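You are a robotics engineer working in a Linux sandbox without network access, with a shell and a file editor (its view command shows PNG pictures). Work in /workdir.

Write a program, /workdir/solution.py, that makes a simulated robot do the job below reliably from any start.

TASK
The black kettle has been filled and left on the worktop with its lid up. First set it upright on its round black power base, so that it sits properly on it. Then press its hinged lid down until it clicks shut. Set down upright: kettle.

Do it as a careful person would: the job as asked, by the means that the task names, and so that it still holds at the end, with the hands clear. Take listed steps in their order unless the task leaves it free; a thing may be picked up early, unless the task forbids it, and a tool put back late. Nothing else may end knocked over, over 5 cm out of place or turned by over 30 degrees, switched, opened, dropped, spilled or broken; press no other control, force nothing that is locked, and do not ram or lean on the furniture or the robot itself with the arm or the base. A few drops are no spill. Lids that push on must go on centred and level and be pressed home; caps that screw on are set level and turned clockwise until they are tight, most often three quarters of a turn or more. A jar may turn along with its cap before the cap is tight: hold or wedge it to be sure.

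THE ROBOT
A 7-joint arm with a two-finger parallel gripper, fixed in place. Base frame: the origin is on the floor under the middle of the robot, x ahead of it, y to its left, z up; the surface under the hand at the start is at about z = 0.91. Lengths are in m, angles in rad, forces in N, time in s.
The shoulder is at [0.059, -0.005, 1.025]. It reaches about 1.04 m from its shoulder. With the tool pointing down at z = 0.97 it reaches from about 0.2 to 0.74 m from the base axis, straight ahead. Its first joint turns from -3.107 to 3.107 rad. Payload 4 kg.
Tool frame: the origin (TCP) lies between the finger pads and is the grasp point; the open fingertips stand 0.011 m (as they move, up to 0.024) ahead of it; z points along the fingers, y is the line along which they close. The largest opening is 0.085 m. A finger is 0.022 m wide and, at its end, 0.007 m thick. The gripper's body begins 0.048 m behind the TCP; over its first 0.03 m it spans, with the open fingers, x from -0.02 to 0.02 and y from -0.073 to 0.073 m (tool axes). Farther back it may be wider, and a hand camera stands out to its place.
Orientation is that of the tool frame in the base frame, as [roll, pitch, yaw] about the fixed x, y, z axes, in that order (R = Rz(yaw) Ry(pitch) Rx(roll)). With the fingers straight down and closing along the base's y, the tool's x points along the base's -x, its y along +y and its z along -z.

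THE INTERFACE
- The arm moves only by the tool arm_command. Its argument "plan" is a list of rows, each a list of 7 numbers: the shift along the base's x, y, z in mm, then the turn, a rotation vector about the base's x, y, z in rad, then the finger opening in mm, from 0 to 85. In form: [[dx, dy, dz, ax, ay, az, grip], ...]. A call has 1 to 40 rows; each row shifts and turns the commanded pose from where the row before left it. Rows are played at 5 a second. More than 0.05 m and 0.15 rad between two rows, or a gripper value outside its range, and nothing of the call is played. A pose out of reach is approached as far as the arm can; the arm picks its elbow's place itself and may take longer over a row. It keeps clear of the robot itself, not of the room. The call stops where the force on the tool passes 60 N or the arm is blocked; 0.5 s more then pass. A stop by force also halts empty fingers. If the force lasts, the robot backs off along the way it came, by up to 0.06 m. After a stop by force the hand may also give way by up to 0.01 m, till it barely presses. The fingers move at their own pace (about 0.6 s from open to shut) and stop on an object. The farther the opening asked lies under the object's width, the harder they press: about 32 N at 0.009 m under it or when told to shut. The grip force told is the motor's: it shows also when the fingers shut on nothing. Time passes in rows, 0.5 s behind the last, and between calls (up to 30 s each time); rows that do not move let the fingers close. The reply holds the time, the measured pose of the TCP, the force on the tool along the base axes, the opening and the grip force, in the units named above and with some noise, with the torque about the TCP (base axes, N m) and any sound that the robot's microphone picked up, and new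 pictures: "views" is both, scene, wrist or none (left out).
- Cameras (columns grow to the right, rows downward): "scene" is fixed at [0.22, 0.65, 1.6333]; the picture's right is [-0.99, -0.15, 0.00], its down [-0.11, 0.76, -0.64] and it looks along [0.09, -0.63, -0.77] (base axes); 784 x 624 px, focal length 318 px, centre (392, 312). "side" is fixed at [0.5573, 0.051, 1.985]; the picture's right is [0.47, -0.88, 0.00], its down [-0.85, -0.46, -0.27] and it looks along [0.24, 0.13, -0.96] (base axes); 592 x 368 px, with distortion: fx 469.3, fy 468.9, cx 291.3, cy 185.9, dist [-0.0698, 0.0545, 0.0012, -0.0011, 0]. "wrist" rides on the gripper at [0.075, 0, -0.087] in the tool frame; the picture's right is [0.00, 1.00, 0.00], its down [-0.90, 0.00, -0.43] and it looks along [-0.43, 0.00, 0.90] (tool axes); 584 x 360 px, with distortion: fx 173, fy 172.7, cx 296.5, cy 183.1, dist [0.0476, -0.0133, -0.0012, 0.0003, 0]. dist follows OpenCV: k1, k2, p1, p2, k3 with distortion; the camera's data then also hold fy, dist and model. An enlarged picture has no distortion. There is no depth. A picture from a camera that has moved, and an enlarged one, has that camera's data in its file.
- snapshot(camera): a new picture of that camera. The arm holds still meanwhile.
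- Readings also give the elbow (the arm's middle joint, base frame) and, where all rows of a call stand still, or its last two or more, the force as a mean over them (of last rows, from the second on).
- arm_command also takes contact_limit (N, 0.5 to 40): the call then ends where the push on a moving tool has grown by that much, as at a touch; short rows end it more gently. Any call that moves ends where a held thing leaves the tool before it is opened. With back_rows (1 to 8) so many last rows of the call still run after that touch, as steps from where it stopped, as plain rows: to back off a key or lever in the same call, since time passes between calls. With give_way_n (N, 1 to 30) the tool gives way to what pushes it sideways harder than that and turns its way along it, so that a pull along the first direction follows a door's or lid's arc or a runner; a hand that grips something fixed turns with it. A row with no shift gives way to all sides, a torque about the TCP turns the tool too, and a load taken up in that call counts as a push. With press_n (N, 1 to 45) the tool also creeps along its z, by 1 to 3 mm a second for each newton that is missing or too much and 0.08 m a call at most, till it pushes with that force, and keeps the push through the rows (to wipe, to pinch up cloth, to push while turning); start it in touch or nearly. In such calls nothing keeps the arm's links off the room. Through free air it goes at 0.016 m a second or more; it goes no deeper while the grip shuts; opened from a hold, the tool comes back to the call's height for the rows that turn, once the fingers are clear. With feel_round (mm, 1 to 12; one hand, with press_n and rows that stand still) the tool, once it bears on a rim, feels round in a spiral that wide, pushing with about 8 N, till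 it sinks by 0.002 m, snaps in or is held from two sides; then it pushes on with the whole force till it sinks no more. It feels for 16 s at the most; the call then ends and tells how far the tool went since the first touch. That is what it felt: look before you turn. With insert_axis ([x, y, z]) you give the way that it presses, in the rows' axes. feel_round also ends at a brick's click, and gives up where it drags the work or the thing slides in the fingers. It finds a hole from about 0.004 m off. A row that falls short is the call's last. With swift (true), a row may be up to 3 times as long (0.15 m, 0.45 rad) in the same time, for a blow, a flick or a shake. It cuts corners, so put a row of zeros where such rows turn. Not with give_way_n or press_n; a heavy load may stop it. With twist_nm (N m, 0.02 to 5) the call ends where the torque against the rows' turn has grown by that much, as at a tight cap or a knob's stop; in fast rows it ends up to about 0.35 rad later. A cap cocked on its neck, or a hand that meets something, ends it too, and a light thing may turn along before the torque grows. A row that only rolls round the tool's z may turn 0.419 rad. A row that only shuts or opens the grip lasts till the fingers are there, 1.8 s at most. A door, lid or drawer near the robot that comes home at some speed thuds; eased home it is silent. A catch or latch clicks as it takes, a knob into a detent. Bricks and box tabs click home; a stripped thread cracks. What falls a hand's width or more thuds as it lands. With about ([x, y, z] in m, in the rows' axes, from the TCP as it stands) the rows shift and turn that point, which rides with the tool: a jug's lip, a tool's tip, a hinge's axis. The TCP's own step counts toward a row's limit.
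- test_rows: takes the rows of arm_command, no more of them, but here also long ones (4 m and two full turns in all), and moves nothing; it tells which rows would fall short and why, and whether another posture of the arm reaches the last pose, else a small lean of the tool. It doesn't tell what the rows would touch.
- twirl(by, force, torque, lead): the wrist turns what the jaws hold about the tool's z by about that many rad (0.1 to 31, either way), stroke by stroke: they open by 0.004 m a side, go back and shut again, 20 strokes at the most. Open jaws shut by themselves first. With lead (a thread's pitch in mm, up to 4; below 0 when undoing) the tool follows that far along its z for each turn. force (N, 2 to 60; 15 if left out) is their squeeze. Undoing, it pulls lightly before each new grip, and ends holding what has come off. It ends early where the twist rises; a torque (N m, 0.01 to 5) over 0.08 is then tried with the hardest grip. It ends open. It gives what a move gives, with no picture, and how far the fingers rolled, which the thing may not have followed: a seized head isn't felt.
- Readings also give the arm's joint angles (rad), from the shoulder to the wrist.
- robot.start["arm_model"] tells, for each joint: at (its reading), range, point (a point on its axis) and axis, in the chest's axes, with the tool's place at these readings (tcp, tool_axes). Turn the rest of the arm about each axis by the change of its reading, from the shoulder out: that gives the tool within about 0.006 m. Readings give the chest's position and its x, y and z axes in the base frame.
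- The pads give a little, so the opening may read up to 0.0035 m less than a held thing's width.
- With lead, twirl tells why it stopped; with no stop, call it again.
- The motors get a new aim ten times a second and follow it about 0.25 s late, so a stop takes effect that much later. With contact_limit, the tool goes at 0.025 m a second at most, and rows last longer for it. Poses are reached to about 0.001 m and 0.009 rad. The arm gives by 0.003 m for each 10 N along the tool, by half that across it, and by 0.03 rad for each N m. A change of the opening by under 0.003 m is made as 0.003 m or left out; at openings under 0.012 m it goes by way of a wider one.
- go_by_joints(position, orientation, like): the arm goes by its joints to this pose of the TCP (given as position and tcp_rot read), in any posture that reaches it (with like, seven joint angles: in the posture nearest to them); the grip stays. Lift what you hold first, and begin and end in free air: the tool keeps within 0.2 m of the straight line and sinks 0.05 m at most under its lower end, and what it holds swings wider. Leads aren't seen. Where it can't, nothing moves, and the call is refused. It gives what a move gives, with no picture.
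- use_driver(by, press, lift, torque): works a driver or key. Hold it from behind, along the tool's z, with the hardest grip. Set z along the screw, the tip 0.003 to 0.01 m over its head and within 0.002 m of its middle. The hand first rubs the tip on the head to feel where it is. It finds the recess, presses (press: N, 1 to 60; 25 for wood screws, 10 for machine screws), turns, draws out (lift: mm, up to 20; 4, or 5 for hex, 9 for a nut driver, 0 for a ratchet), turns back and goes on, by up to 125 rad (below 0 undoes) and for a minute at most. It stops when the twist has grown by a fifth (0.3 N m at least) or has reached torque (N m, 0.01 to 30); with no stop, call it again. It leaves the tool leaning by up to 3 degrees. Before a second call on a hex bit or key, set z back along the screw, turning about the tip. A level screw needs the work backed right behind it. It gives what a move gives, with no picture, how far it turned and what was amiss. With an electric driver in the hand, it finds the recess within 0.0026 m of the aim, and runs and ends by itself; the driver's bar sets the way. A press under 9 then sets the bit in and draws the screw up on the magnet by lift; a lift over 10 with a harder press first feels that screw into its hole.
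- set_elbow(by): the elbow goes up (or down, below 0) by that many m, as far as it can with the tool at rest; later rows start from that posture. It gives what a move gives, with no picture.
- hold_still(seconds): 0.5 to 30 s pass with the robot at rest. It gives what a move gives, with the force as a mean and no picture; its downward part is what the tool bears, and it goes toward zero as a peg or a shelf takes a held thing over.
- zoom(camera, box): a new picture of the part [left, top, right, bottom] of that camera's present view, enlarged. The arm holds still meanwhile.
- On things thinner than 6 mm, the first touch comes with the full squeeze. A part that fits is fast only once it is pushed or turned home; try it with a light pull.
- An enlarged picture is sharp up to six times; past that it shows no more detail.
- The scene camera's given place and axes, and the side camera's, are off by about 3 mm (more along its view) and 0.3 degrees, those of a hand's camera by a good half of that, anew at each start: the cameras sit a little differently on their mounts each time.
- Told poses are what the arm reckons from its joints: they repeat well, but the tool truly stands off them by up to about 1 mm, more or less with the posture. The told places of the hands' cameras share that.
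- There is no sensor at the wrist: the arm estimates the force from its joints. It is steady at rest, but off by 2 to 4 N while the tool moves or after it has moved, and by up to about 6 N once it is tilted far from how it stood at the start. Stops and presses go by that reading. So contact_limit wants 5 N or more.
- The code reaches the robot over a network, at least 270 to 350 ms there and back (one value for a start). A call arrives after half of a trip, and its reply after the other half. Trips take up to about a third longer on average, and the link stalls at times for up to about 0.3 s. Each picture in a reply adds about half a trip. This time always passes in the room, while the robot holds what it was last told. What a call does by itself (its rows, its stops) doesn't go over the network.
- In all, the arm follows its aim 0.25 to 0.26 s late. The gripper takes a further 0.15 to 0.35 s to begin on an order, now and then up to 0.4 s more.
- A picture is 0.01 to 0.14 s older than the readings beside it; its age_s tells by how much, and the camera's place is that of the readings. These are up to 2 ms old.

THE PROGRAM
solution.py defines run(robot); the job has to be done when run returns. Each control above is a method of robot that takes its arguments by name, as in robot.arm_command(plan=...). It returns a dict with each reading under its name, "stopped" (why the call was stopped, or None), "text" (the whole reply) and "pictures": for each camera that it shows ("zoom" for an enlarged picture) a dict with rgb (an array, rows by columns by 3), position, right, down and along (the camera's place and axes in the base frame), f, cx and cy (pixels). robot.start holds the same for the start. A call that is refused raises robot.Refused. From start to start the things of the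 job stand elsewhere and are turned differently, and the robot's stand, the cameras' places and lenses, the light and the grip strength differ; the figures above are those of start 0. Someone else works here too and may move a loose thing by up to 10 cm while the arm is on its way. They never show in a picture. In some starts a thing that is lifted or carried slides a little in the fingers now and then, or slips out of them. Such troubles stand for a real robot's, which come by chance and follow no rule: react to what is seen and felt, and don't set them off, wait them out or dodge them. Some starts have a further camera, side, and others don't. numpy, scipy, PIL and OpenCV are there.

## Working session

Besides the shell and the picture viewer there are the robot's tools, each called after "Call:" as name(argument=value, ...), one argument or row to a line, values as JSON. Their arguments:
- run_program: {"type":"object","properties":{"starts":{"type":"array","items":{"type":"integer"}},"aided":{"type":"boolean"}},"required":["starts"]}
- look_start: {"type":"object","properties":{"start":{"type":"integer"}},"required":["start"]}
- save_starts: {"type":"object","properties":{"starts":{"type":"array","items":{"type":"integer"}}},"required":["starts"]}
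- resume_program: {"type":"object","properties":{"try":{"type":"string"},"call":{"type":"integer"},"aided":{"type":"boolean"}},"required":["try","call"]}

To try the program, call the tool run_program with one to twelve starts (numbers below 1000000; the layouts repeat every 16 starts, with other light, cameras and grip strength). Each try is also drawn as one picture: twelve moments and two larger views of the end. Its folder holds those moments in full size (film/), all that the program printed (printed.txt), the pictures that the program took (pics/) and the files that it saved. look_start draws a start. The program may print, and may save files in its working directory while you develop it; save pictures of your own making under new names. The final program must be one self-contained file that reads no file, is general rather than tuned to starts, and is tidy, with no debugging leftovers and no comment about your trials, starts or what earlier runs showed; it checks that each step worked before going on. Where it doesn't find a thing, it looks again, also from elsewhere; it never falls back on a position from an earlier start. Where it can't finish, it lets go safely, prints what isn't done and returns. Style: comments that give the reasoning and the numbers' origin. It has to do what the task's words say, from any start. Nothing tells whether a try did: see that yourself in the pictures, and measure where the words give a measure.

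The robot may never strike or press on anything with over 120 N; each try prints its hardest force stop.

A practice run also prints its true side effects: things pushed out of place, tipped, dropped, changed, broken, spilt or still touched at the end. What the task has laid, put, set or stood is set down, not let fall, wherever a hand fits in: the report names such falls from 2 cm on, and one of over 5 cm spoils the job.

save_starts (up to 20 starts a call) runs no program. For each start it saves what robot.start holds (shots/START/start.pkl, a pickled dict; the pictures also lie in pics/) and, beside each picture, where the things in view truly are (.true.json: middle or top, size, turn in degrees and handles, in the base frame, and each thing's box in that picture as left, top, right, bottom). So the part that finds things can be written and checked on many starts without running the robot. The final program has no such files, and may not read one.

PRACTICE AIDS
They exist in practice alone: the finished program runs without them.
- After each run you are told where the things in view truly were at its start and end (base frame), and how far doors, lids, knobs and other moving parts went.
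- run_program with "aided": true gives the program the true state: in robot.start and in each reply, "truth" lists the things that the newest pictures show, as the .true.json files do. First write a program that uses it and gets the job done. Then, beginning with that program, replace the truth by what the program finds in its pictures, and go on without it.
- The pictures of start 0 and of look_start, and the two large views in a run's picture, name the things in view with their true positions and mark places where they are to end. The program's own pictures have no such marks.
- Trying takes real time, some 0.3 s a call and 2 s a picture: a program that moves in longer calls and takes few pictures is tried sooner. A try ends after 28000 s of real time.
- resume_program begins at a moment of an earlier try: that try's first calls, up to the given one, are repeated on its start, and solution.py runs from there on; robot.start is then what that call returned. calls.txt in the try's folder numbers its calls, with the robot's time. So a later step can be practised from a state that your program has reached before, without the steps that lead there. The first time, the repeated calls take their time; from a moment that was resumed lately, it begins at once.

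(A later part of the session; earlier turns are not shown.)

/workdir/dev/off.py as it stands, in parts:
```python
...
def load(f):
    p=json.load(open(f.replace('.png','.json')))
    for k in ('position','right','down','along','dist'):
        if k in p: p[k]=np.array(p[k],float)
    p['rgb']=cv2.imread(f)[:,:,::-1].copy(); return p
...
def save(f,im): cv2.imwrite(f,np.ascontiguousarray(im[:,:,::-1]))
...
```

```bash
cd /workdir; ls; ls dev runs | head -80; cat dev/lib.py dev/kin.py
```

```text
dev
m.png
m_scene.png
m_side.png
pics
runs
shots
solution.py
start0
tab.py
dev:
e1.py
e2.py
e3.py
e4.py
e5.py
e6.py
kin.py
lib.py
off.py

runs:
002_start0
002_start4
002_start9
004_start8
005_start4
006_start8
007_start4
008_start24
009_start5
010_start4
011_start4
012_start14
013_start0
013_start1
013_start11
013_start13
013_start2
013_start5
013_start6
013_start7
import numpy as np, cv2, pickle
from scipy.spatial.transform import Rotation as Rot
np.set_printoptions(precision=4,suppress=True,linewidth=200)
def unit(v): v=np.array(v,float); return v/np.linalg.norm(v)
def Rz(a): return Rot.from_rotvec([0,0,a]).as_matrix()
def tool_R(az,pitch,cam_up=False):
    z=np.array([np.cos(az)*np.cos(pitch),np.sin(az)*np.cos(pitch),-np.sin(pitch)])
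    y=np.array([-np.sin(az),np.cos(az),0.])*(-1 if cam_up else 1)
    return np.column_stack([np.cross(y,z),y,z])
class Arm:
    def __init__(s,robot):
        s.r=robot; s.last=robot.start; s.grip=85; s.truth={}; s.take(robot.start)
    def take(s,r):
        if 'position' in r: s.last=r
        for t in r.get('truth',[]) or []: s.truth.setdefault(t['name'],{}).update(t)
        return r
    @property
    def p(s): return np.array(s.last['position'])
    @property
    def R(s): return Rot.from_euler('xyz',s.last['tcp_rot']).as_matrix()
    def rel(s,d,rv=(0,0,0),grip=None,step=0.04,rstep=0.13,hold=0,**kw):
        if grip is not None: s.grip=grip
        d=np.array(d,float); rv=np.array(rv,float)
        n=max(1,int(np.ceil(max(np.linalg.norm(d)/step,np.linalg.norm(rv)/rstep))))
        rows=[[*(d/n*1000),*(rv/n),s.grip]]*n+[[0,0,0,0,0,0,s.grip]]*hold
        rows=[[float(x) for x in r] for r in rows]
        for i in range(0,len(rows),40):
            r=s.take(s.r.arm_command(plan=rows[i:i+40],**kw))
            if r['stopped']: print('STOP',r['stopped']); break
        return r
    def to(s,p,R=None,**kw):
        rv=(0,0,0) if R is None else Rot.from_matrix(R@s.R.T).as_rotvec()
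        return s.rel(np.array(p)-s.p,rv,**kw)
    def kettle(s):
        k=s.truth['kettle']; a=np.radians(k['yaw']); e=np.array([np.cos(a),np.sin(a),0])
        c=np.array(k['centre'])-0.0315*e; c[2]-=0.098
        return c,a
    def show(s,tag=''):
        l=s.last; k=s.truth.get('kettle',{})
        print(tag,'t',l['time'],'p',s.p,'rot',l['tcp_rot'],'F',l['force'],'T',l['ft_torque'],'gap',l['finger_gap'],l['grip_force'],'| K',k.get('centre'),k.get('yaw'),'tilt',k.get('tilt'),k.get('foot_top_z'),'lid',s.truth.get('kettle lid',{}).get('now'))
def zoom_at(robot,cam,X,r):
    p=robot.start['pictures'][cam]; d=np.array(X)-p['position']; z=d@p['along']
    u=np.array([p['cx']+p['f']*(d@p['right'])/z,p['cy']+p['f']*(d@p['down'])/z]); h=p['f']*r/z
    H,W=p['rgb'].shape[:2]
    return robot.zoom(camera=cam,box=[max(0,int(u[0]-h)),max(0,int(u[1]-h)),min(W,int(u[0]+h)),min(H,int(u[1]+h))])
def goj(A,K,P,R):
    q,err=K.ik(np.array(P),R)
    r=A.take(A.r.go_by_joints(position=np.array(P).tolist(),orientation=Rot.from_matrix(R).as_euler('xyz').tolist(),like=q.tolist()))
    print('goj',q.round(2),round(err,4),r['time'],r['joint angles'],r['elbow'],r['stopped'])
def arc(A,c,ang,n=None):
    n=n or int(abs(ang)/0.08)+1; p=A.p; rows=[]
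    for i in range(n):
        q=c+Rz(ang/n)@(p-c); rows.append([*map(float,(q-p)*1000),0,0,ang/n,A.grip]); p=q
    return A.take(A.r.arm_command(plan=rows+[[0,0,0,0,0,0,A.grip]]*2,views='scene'))
def zoom_pic(robot,cam,p,X,r):
    d=np.array(X)-p['position']; z=d@p['along']
    u=np.array([p['cx']+p['f']*(d@p['right'])/z,p['cy']+p['f']*(d@p['down'])/z]); h=p['f']*r/z
    H,W=p['rgb'].shape[:2]
    box=[max(0,int(u[0]-h)),max(0,int(u[1]-h)),min(W,int(u[0]+h)),min(H,int(u[1]+h))]
    if box[2]-box[0]<10 or box[3]-box[1]<10: return None
    return robot.zoom(camera=cam,box=box)
import numpy as np,pickle
from scipy.spatial.transform import Rotation as Rot
np.set_printoptions(precision=3,suppress=True,linewidth=200)
class Kin:
    def __init__(s,m,chest=(0,0,1.0249)):
        s.at=np.array(m['at']); s.lim=np.array(m['range']); s.P=np.array(m['point'])+chest; s.A=np.array(m['axis']); s.A/=np.linalg.norm(s.A,axis=1)[:,None]
        s.tcp=np.array(m['tcp'])+chest; s.R0=np.array(m['tool_axes']).T
    def fk(s,q):
        R=np.eye(3); t=np.zeros(3); P=[];A=[]
        for i in range(7):
            P.append(R@s.P[i]+t); A.append(R@s.A[i])
            r=Rot.from_rotvec(s.A[i]*(q[i]-s.at[i])).as_matrix()
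            t=t+R@(s.P[i]-r@s.P[i]); R=R@r
        return R@s.tcp+t,R@s.R0,np.array(P),np.array(A)
    def jac(s,q):
        p,R,P,A=s.fk(q); return p,R,np.vstack([np.cross(A,p-P).T,A.T])
    def ik(s,p,R,q0=None,ref=None):
        b=np.arctan2(p[1],p[0])
        ref=np.array([b,0.6,0,1.3,0,0.8,0.]) if ref is None else ref
        q=ref.copy() if q0 is None else np.array(q0,float)
        w=np.array([0,0,1,0,0.05,0,0.02])
        for it in range(300):
            pp,RR,J=s.jac(q); e=np.r_[p-pp,Rot.from_matrix(R@RR.T).as_rotvec()]
            Jp=J.T@np.linalg.inv(J@J.T+1e-4*np.eye(6))
            dq=Jp@e+0.3*(np.eye(7)-Jp@J)@(w*(ref-q))*(it<280)
            q+=dq*min(1,0.2/np.abs(dq).max())
        return q,np.linalg.norm(e)
```

```bash
cd /workdir; cat dev/off.py dev/e6.py dev/e5.py
```

```text
import json,cv2,numpy as np,glob,pickle
def load(f):
    p=json.load(open(f.replace('.png','.json')))
    for k in ('position','right','down','along','dist'):
        if k in p: p[k]=np.array(p[k],float)
    p['rgb']=cv2.imread(f)[:,:,::-1].copy(); return p
def project(p,X):
    d=np.asarray(X,float)-p['position']; z=d@p['along']
    x=(d@p['right'])/z; y=(d@p['down'])/z
    if 'dist' in p:
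        k1,k2,p1,p2,k3=p['dist']; r2=x*x+y*y; g=1+r2*(k1+r2*(k2+r2*k3))
        x,y=x*g+2*p1*x*y+p2*(r2+2*x*x), y*g+p1*(r2+2*y*y)+2*p2*x*y
    return np.stack([p['cx']+p['f']*x,p['cy']+p.get('fy',p['f'])*y],-1)
def rect(p,o,e1,e2,r1,r2,res):
    a=np.arange(r1[0],r1[1],res); b=np.arange(r2[1],r2[0],-res)
    X=o+a[None,:,None]*e1+b[:,None,None]*e2
    u=project(p,X).astype(np.float32)
    return cv2.remap(p['rgb'],u[...,0],u[...,1],cv2.INTER_CUBIC)
def grid(im,r1,r2,res,st=0.02):
    im=np.ascontiguousarray(im)
    for v in np.arange(np.ceil(r1[0]/st)*st,r1[1],st):
        x=int(round((v-r1[0])/res)); im[::4,min(x,im.shape[1]-1)]=(0,255,255); cv2.putText(im,'%d'%round(v*1000),(x+2,12),0,0.4,(0,255,0))
    for v in np.arange(np.ceil(r2[0]/st)*st,r2[1],st):
        y=int(round((r2[1]-v)/res)); im[min(y,im.shape[0]-1),::4]=(0,255,255); cv2.putText(im,'%d'%round(v*1000),(2,y-2),0,0.4,(0,255,0))
    return im
def gam(im,g=0.65): return (255*(im/255.)**g).astype(np.uint8)
def save(f,im): cv2.imwrite(f,np.ascontiguousarray(im[:,:,::-1]))
def truth(i):
    d={}
    for f in glob.glob(f'/workdir/shots/{i}/pics/*.true.json'):
        for x in json.load(open(f))['things']: d.setdefault(x['name'],{}).update(x)
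    return d
def kpose(d):
    k=d['kettle']; a=np.radians(k['yaw']); c=np.array(k['centre'])-0.0315*np.array([np.cos(a),np.sin(a),0]); c[2]=0.91
    return c,a
U=np.array([1,1,0])/2**.5; V=np.array([1,-1,0])/2**.5; Z=np.array([0,0,1.])
D=np.radians
def run(robot):
    A=Arm(robot); K=Kin(robot.start['arm_model']); out=[]; Z=np.array([0,0,1.])
    def keep(tag,cam,r,zoom=False):
        if r is None: return
        A.take(r); out.append(dict(tag=tag,cam=cam,zoom=zoom,pic=r['pictures']['zoom' if zoom else cam],q=A.last['joint angles'],p=A.p,R=A.R,truth=pickle.loads(pickle.dumps(A.truth))))
    def look(tag,cams,targets):
        for cam in cams:
            r=robot.snapshot(camera=cam); keep(tag,cam,r); p=r['pictures'][cam]
            if 'k' in targets: c,a=A.kettle(); keep(tag+' k',cam,zoom_pic(robot,cam,p,c+0.15*Z+0.02*np.array([np.cos(a),np.sin(a),0]),0.19),True)
            if 'b' in targets: keep(tag+' b',cam,zoom_pic(robot,cam,p,A.truth['kettle base']['top'],0.15),True)
    for cam in robot.start['pictures']: keep('start',cam,robot.start)
    c,a=A.kettle(); b=np.array(A.truth['kettle base']['top'])
    A.rel(-0.07*unit(A.p*[1,1,0])+0.14*Z)
    look('up',['scene','side'],'kb')
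    az=np.arctan2(*(c+b)[1::-1]); d=np.array([np.cos(az),np.sin(az),0])
    goj(A,K,0.54*d+1.30*Z,tool_R(az,D(30),True))
    look('survey',['wrist'],'kb')
    az=np.arctan2(b[1],b[0]); d=np.array([np.cos(az),np.sin(az),0])
    A.to(b-0.2*d+0.3*Z,tool_R(az,D(30),True))
    A.to(b-0.15*d+0.17*Z,tool_R(az,D(30),True))
    look('near',['wrist'],'b')
    print(A.truth.get('kettle cord'), A.truth['kettle base']['top'])
    pickle.dump(out,open('data.pkl','wb'))
D=np.radians
def kfull(A):
    k=A.truth['kettle']; l=A.truth['kettle lid']
    c=np.array(k['centre']); h=np.array(k['handles'][0]); p=np.array(l['pivot']); ax=np.array(l['axis'])
    a=D(k['yaw']); R,_=Rot.align_vectors([h-c,p-c,ax*0.1],[[0.094,0,0.015],[0.030,0,0.101],[0,0.1,0]]); R=R.as_matrix()
    return c-R@[0.0315,0,0.098],R
def rep(A,tag):
    c,R=kfull(A); b=np.array(A.truth['kettle base']['top']); l=A.last
    up=R[:,2]; e=unit(R[:,0]*[1,1,0])
    print(tag,'t',l['time'],'foot-base mm',((c-b)*1000).round(1),'lean(out,side) %.1f %.1f'%(np.degrees(up@e),np.degrees(up@np.cross([0,0,1],e))),'yaw',A.truth['kettle']['yaw'],'F',l['force'],'gap',l['finger_gap'],l['grip_force'],'lid',A.truth['kettle lid']['now'],'b',b,l.get('sound'))
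def grasp_R(a,pitch=30,roll=35):
    e=np.array([np.cos(a),np.sin(a),0]); R0=tool_R(a-np.pi/2,D(pitch),True); R=R0@Rz(D(roll))
    return R if R[:,0]@e>0 else R0@Rz(-D(roll))
def shots(A,robot,X,r=0.2):
    for cam in('scene','side'): A.take(zoom_at(robot,cam,X,r))
def run(robot):
    A=Arm(robot); K=Kin(robot.start['arm_model'])
    c,a=A.kettle(); b=np.array(A.truth['kettle base']['top']); e=np.array([np.cos(a),np.sin(a),0])
    # pictures of the base and kettle from the hand
    R=tool_R(D(-10),D(25),True); goj(A,K,b+[-0.28,0.05,0.17],R)
    A.rel([0,0,0],views='wrist'); robot.zoom(camera='wrist',box=[196,70,396,210])
    A.to(b+[-0.13,0.02,0.06],tool_R(D(-10),D(20),True),views='wrist'); robot.zoom(camera='wrist',box=[176,70,416,220])
    A.to(b+[-0.28,0.05,0.17],R)
    R=grasp_R(a); t=unit(R[:,2]*[1,1,0]); g=c+0.1255*e+[0,0,0.10]+0.003*R[:,2]
    A.to(g-0.2*t+[0,0,0.1],tool_R(a-np.pi/2,D(10),True),views='wrist'); robot.zoom(camera='wrist',box=[250,0,570,230])
    A.to(g-0.07*t,R,grip=53,views='wrist')
    A.to(g,R,step=0.01,hold=3,views='both'); rep(A,'at')
    A.rel([0,0,0],grip=39,hold=5,views='scene'); rep(A,'shut')
    A.rel([0,0,0.015],step=0.004,hold=3,views='both'); rep(A,'lift')
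    a2=D(102); w=b+0.22*np.array([-0.707,0.707,0])
    def carry(goal,yaw,step=0.02,**kw):
        c,Rk=kfull(A); a=np.arctan2(Rk[1,0],Rk[0,0]); T=Rz(yaw-a)
        return A.to(goal+T@(A.p-c),T@A.R,step=step,hold=2,views='scene',**kw)
    carry(np.r_[w[:2],0.925],a2); rep(A,'way')
    carry(np.r_[w[:2],0.945],a2)
    for off in [(0,0),(0.003,0),(0,0.005),(-0.007,0),(0,-0.010),(0,0)]:
        carry(b+[*off,0.018],a2); carry(b+[*off,0.018],a2); rep(A,'over %s'%(off,))
        if off==(0,0): shots(A,robot,b+[0,0,0.12]); A.rel([0,0,0],views='wrist')
        r=A.rel([0,0,-0.024],step=0.002,contact_limit=10,views='scene'); rep(A,'down')
        A.rel([0,0,0],grip=53,hold=5,views='scene'); rep(A,'open'); shots(A,robot,b+[0,0,0.04],0.13)
        A.rel([0,0,0],grip=39,hold=5); A.rel([0,0,0.02],step=0.004,hold=2,views='scene')
    carry(b+[0,0,0.018],a2); A.rel([0,0,-0.024],step=0.002,contact_limit=10); A.rel([0,0,0],grip=53,hold=5)
    A.rel(-0.1*unit(A.R[:,2]*[1,1,0]),step=0.01,views='both'); rep(A,'free')
    c,a=A.kettle(); e=np.array([np.cos(a),np.sin(a),0]); t=np.array([np.sin(a),-np.cos(a),0]); Z=np.array([0,0,1.])
    R=tool_R(a-np.pi/2,D(25),True)
    A.to(c+0.12*e-0.12*t+0.28*Z,R,grip=0,views='both'); shots(A,robot,c+0.15*Z)
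    tip=lambda X: X-0.024*A.R[:,2]
    piv=c+0.0615*e+0.199*Z
    def lidpt(ang,s,h): return piv+s*(-np.cos(ang)*e+np.sin(ang)*Z)+h*(np.sin(ang)*e+np.cos(ang)*Z)
    A.to(tip(lidpt(D(82),0.075,0.045)-0.02*t),R,step=0.02)
    for an in (75,65,55,45,35):
        r=A.to(tip(lidpt(D(an),0.075,0.035)-0.02*t),R,step=0.005,views='scene'); rep(A,'push %d'%an)
    print(r['text'])
    R=tool_R(D(0),D(40),True); knob=np.array(A.truth['kettle lid']['handles'][0]); print('knob',knob-c)
    low=0.024*R[:,2]-0.011*R[:,0]
    A.to(knob+0.03*Z-low,R,views='both'); shots(A,robot,c+0.15*Z)
    for lim in (6,12,20,30):
        r=A.rel([0,0,-0.035],step=0.003,contact_limit=lim,views='scene'); rep(A,'press'); print(A.p+low-c,[l for l in r['text'].split('\n') if 'sound' in l or 'click' in l])
    A.rel([0,0,0.04],views='both'); rep(A,'end');shots(A,robot,c+0.15*Z)
    A.rel([-0.2,0,0.0],views='both');shots(A,robot,c+0.15*Z)
```

```bash
cd /workdir; cat > dev/v13.py <<'E'
import pickle,sys,numpy as np,cv2
sys.path.insert(0,'dev'); from off import *
tag,cam=sys.argv[1],sys.argv[2]
ims=[]
for s in (0,1,2,5,6,7,11,13):
    D=pickle.load(open(f'runs/013_start{s}/data.pkl','rb'))
    for d in D:
        if d['tag']==tag and d['cam']==cam:
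            im=gam(d['pic']['rgb'],0.7); print(s,im.shape,d['pic']['f'],d['truth']['kettle base']['yaw'])
            h,w=im.shape[:2]; sc=min(480/w,420/h); im=cv2.resize(im,None,fx=sc,fy=sc,interpolation=cv2.INTER_AREA)
            c=np.zeros((420,480,3),np.uint8); c[:im.shape[0],:im.shape[1]]=im; cv2.putText(c,str(s),(5,25),0,0.9,(255,255,0),2); ims.append(c)
while len(ims)%4: ims.append(ims[0]*0)
save('m.png',np.vstack([np.hstack(ims[i:i+4]) for i in range(0,len(ims),4)]))
E
python3 dev/v13.py 'near b' wrist
```

```text
0 (359, 584, 3) 406.6 0.0
1 (359, 584, 3) 406.6 138.0
2 (359, 584, 3) 406.4 55.0
5 (359, 584, 3) 409.1 -165.0
6 (359, 584, 3) 404.0 21.0
7 (359, 584, 3) 406.6 144.0
11 (359, 584, 3) 406.6 -1.0
13 (359, 584, 3) 406.6 52.0
```

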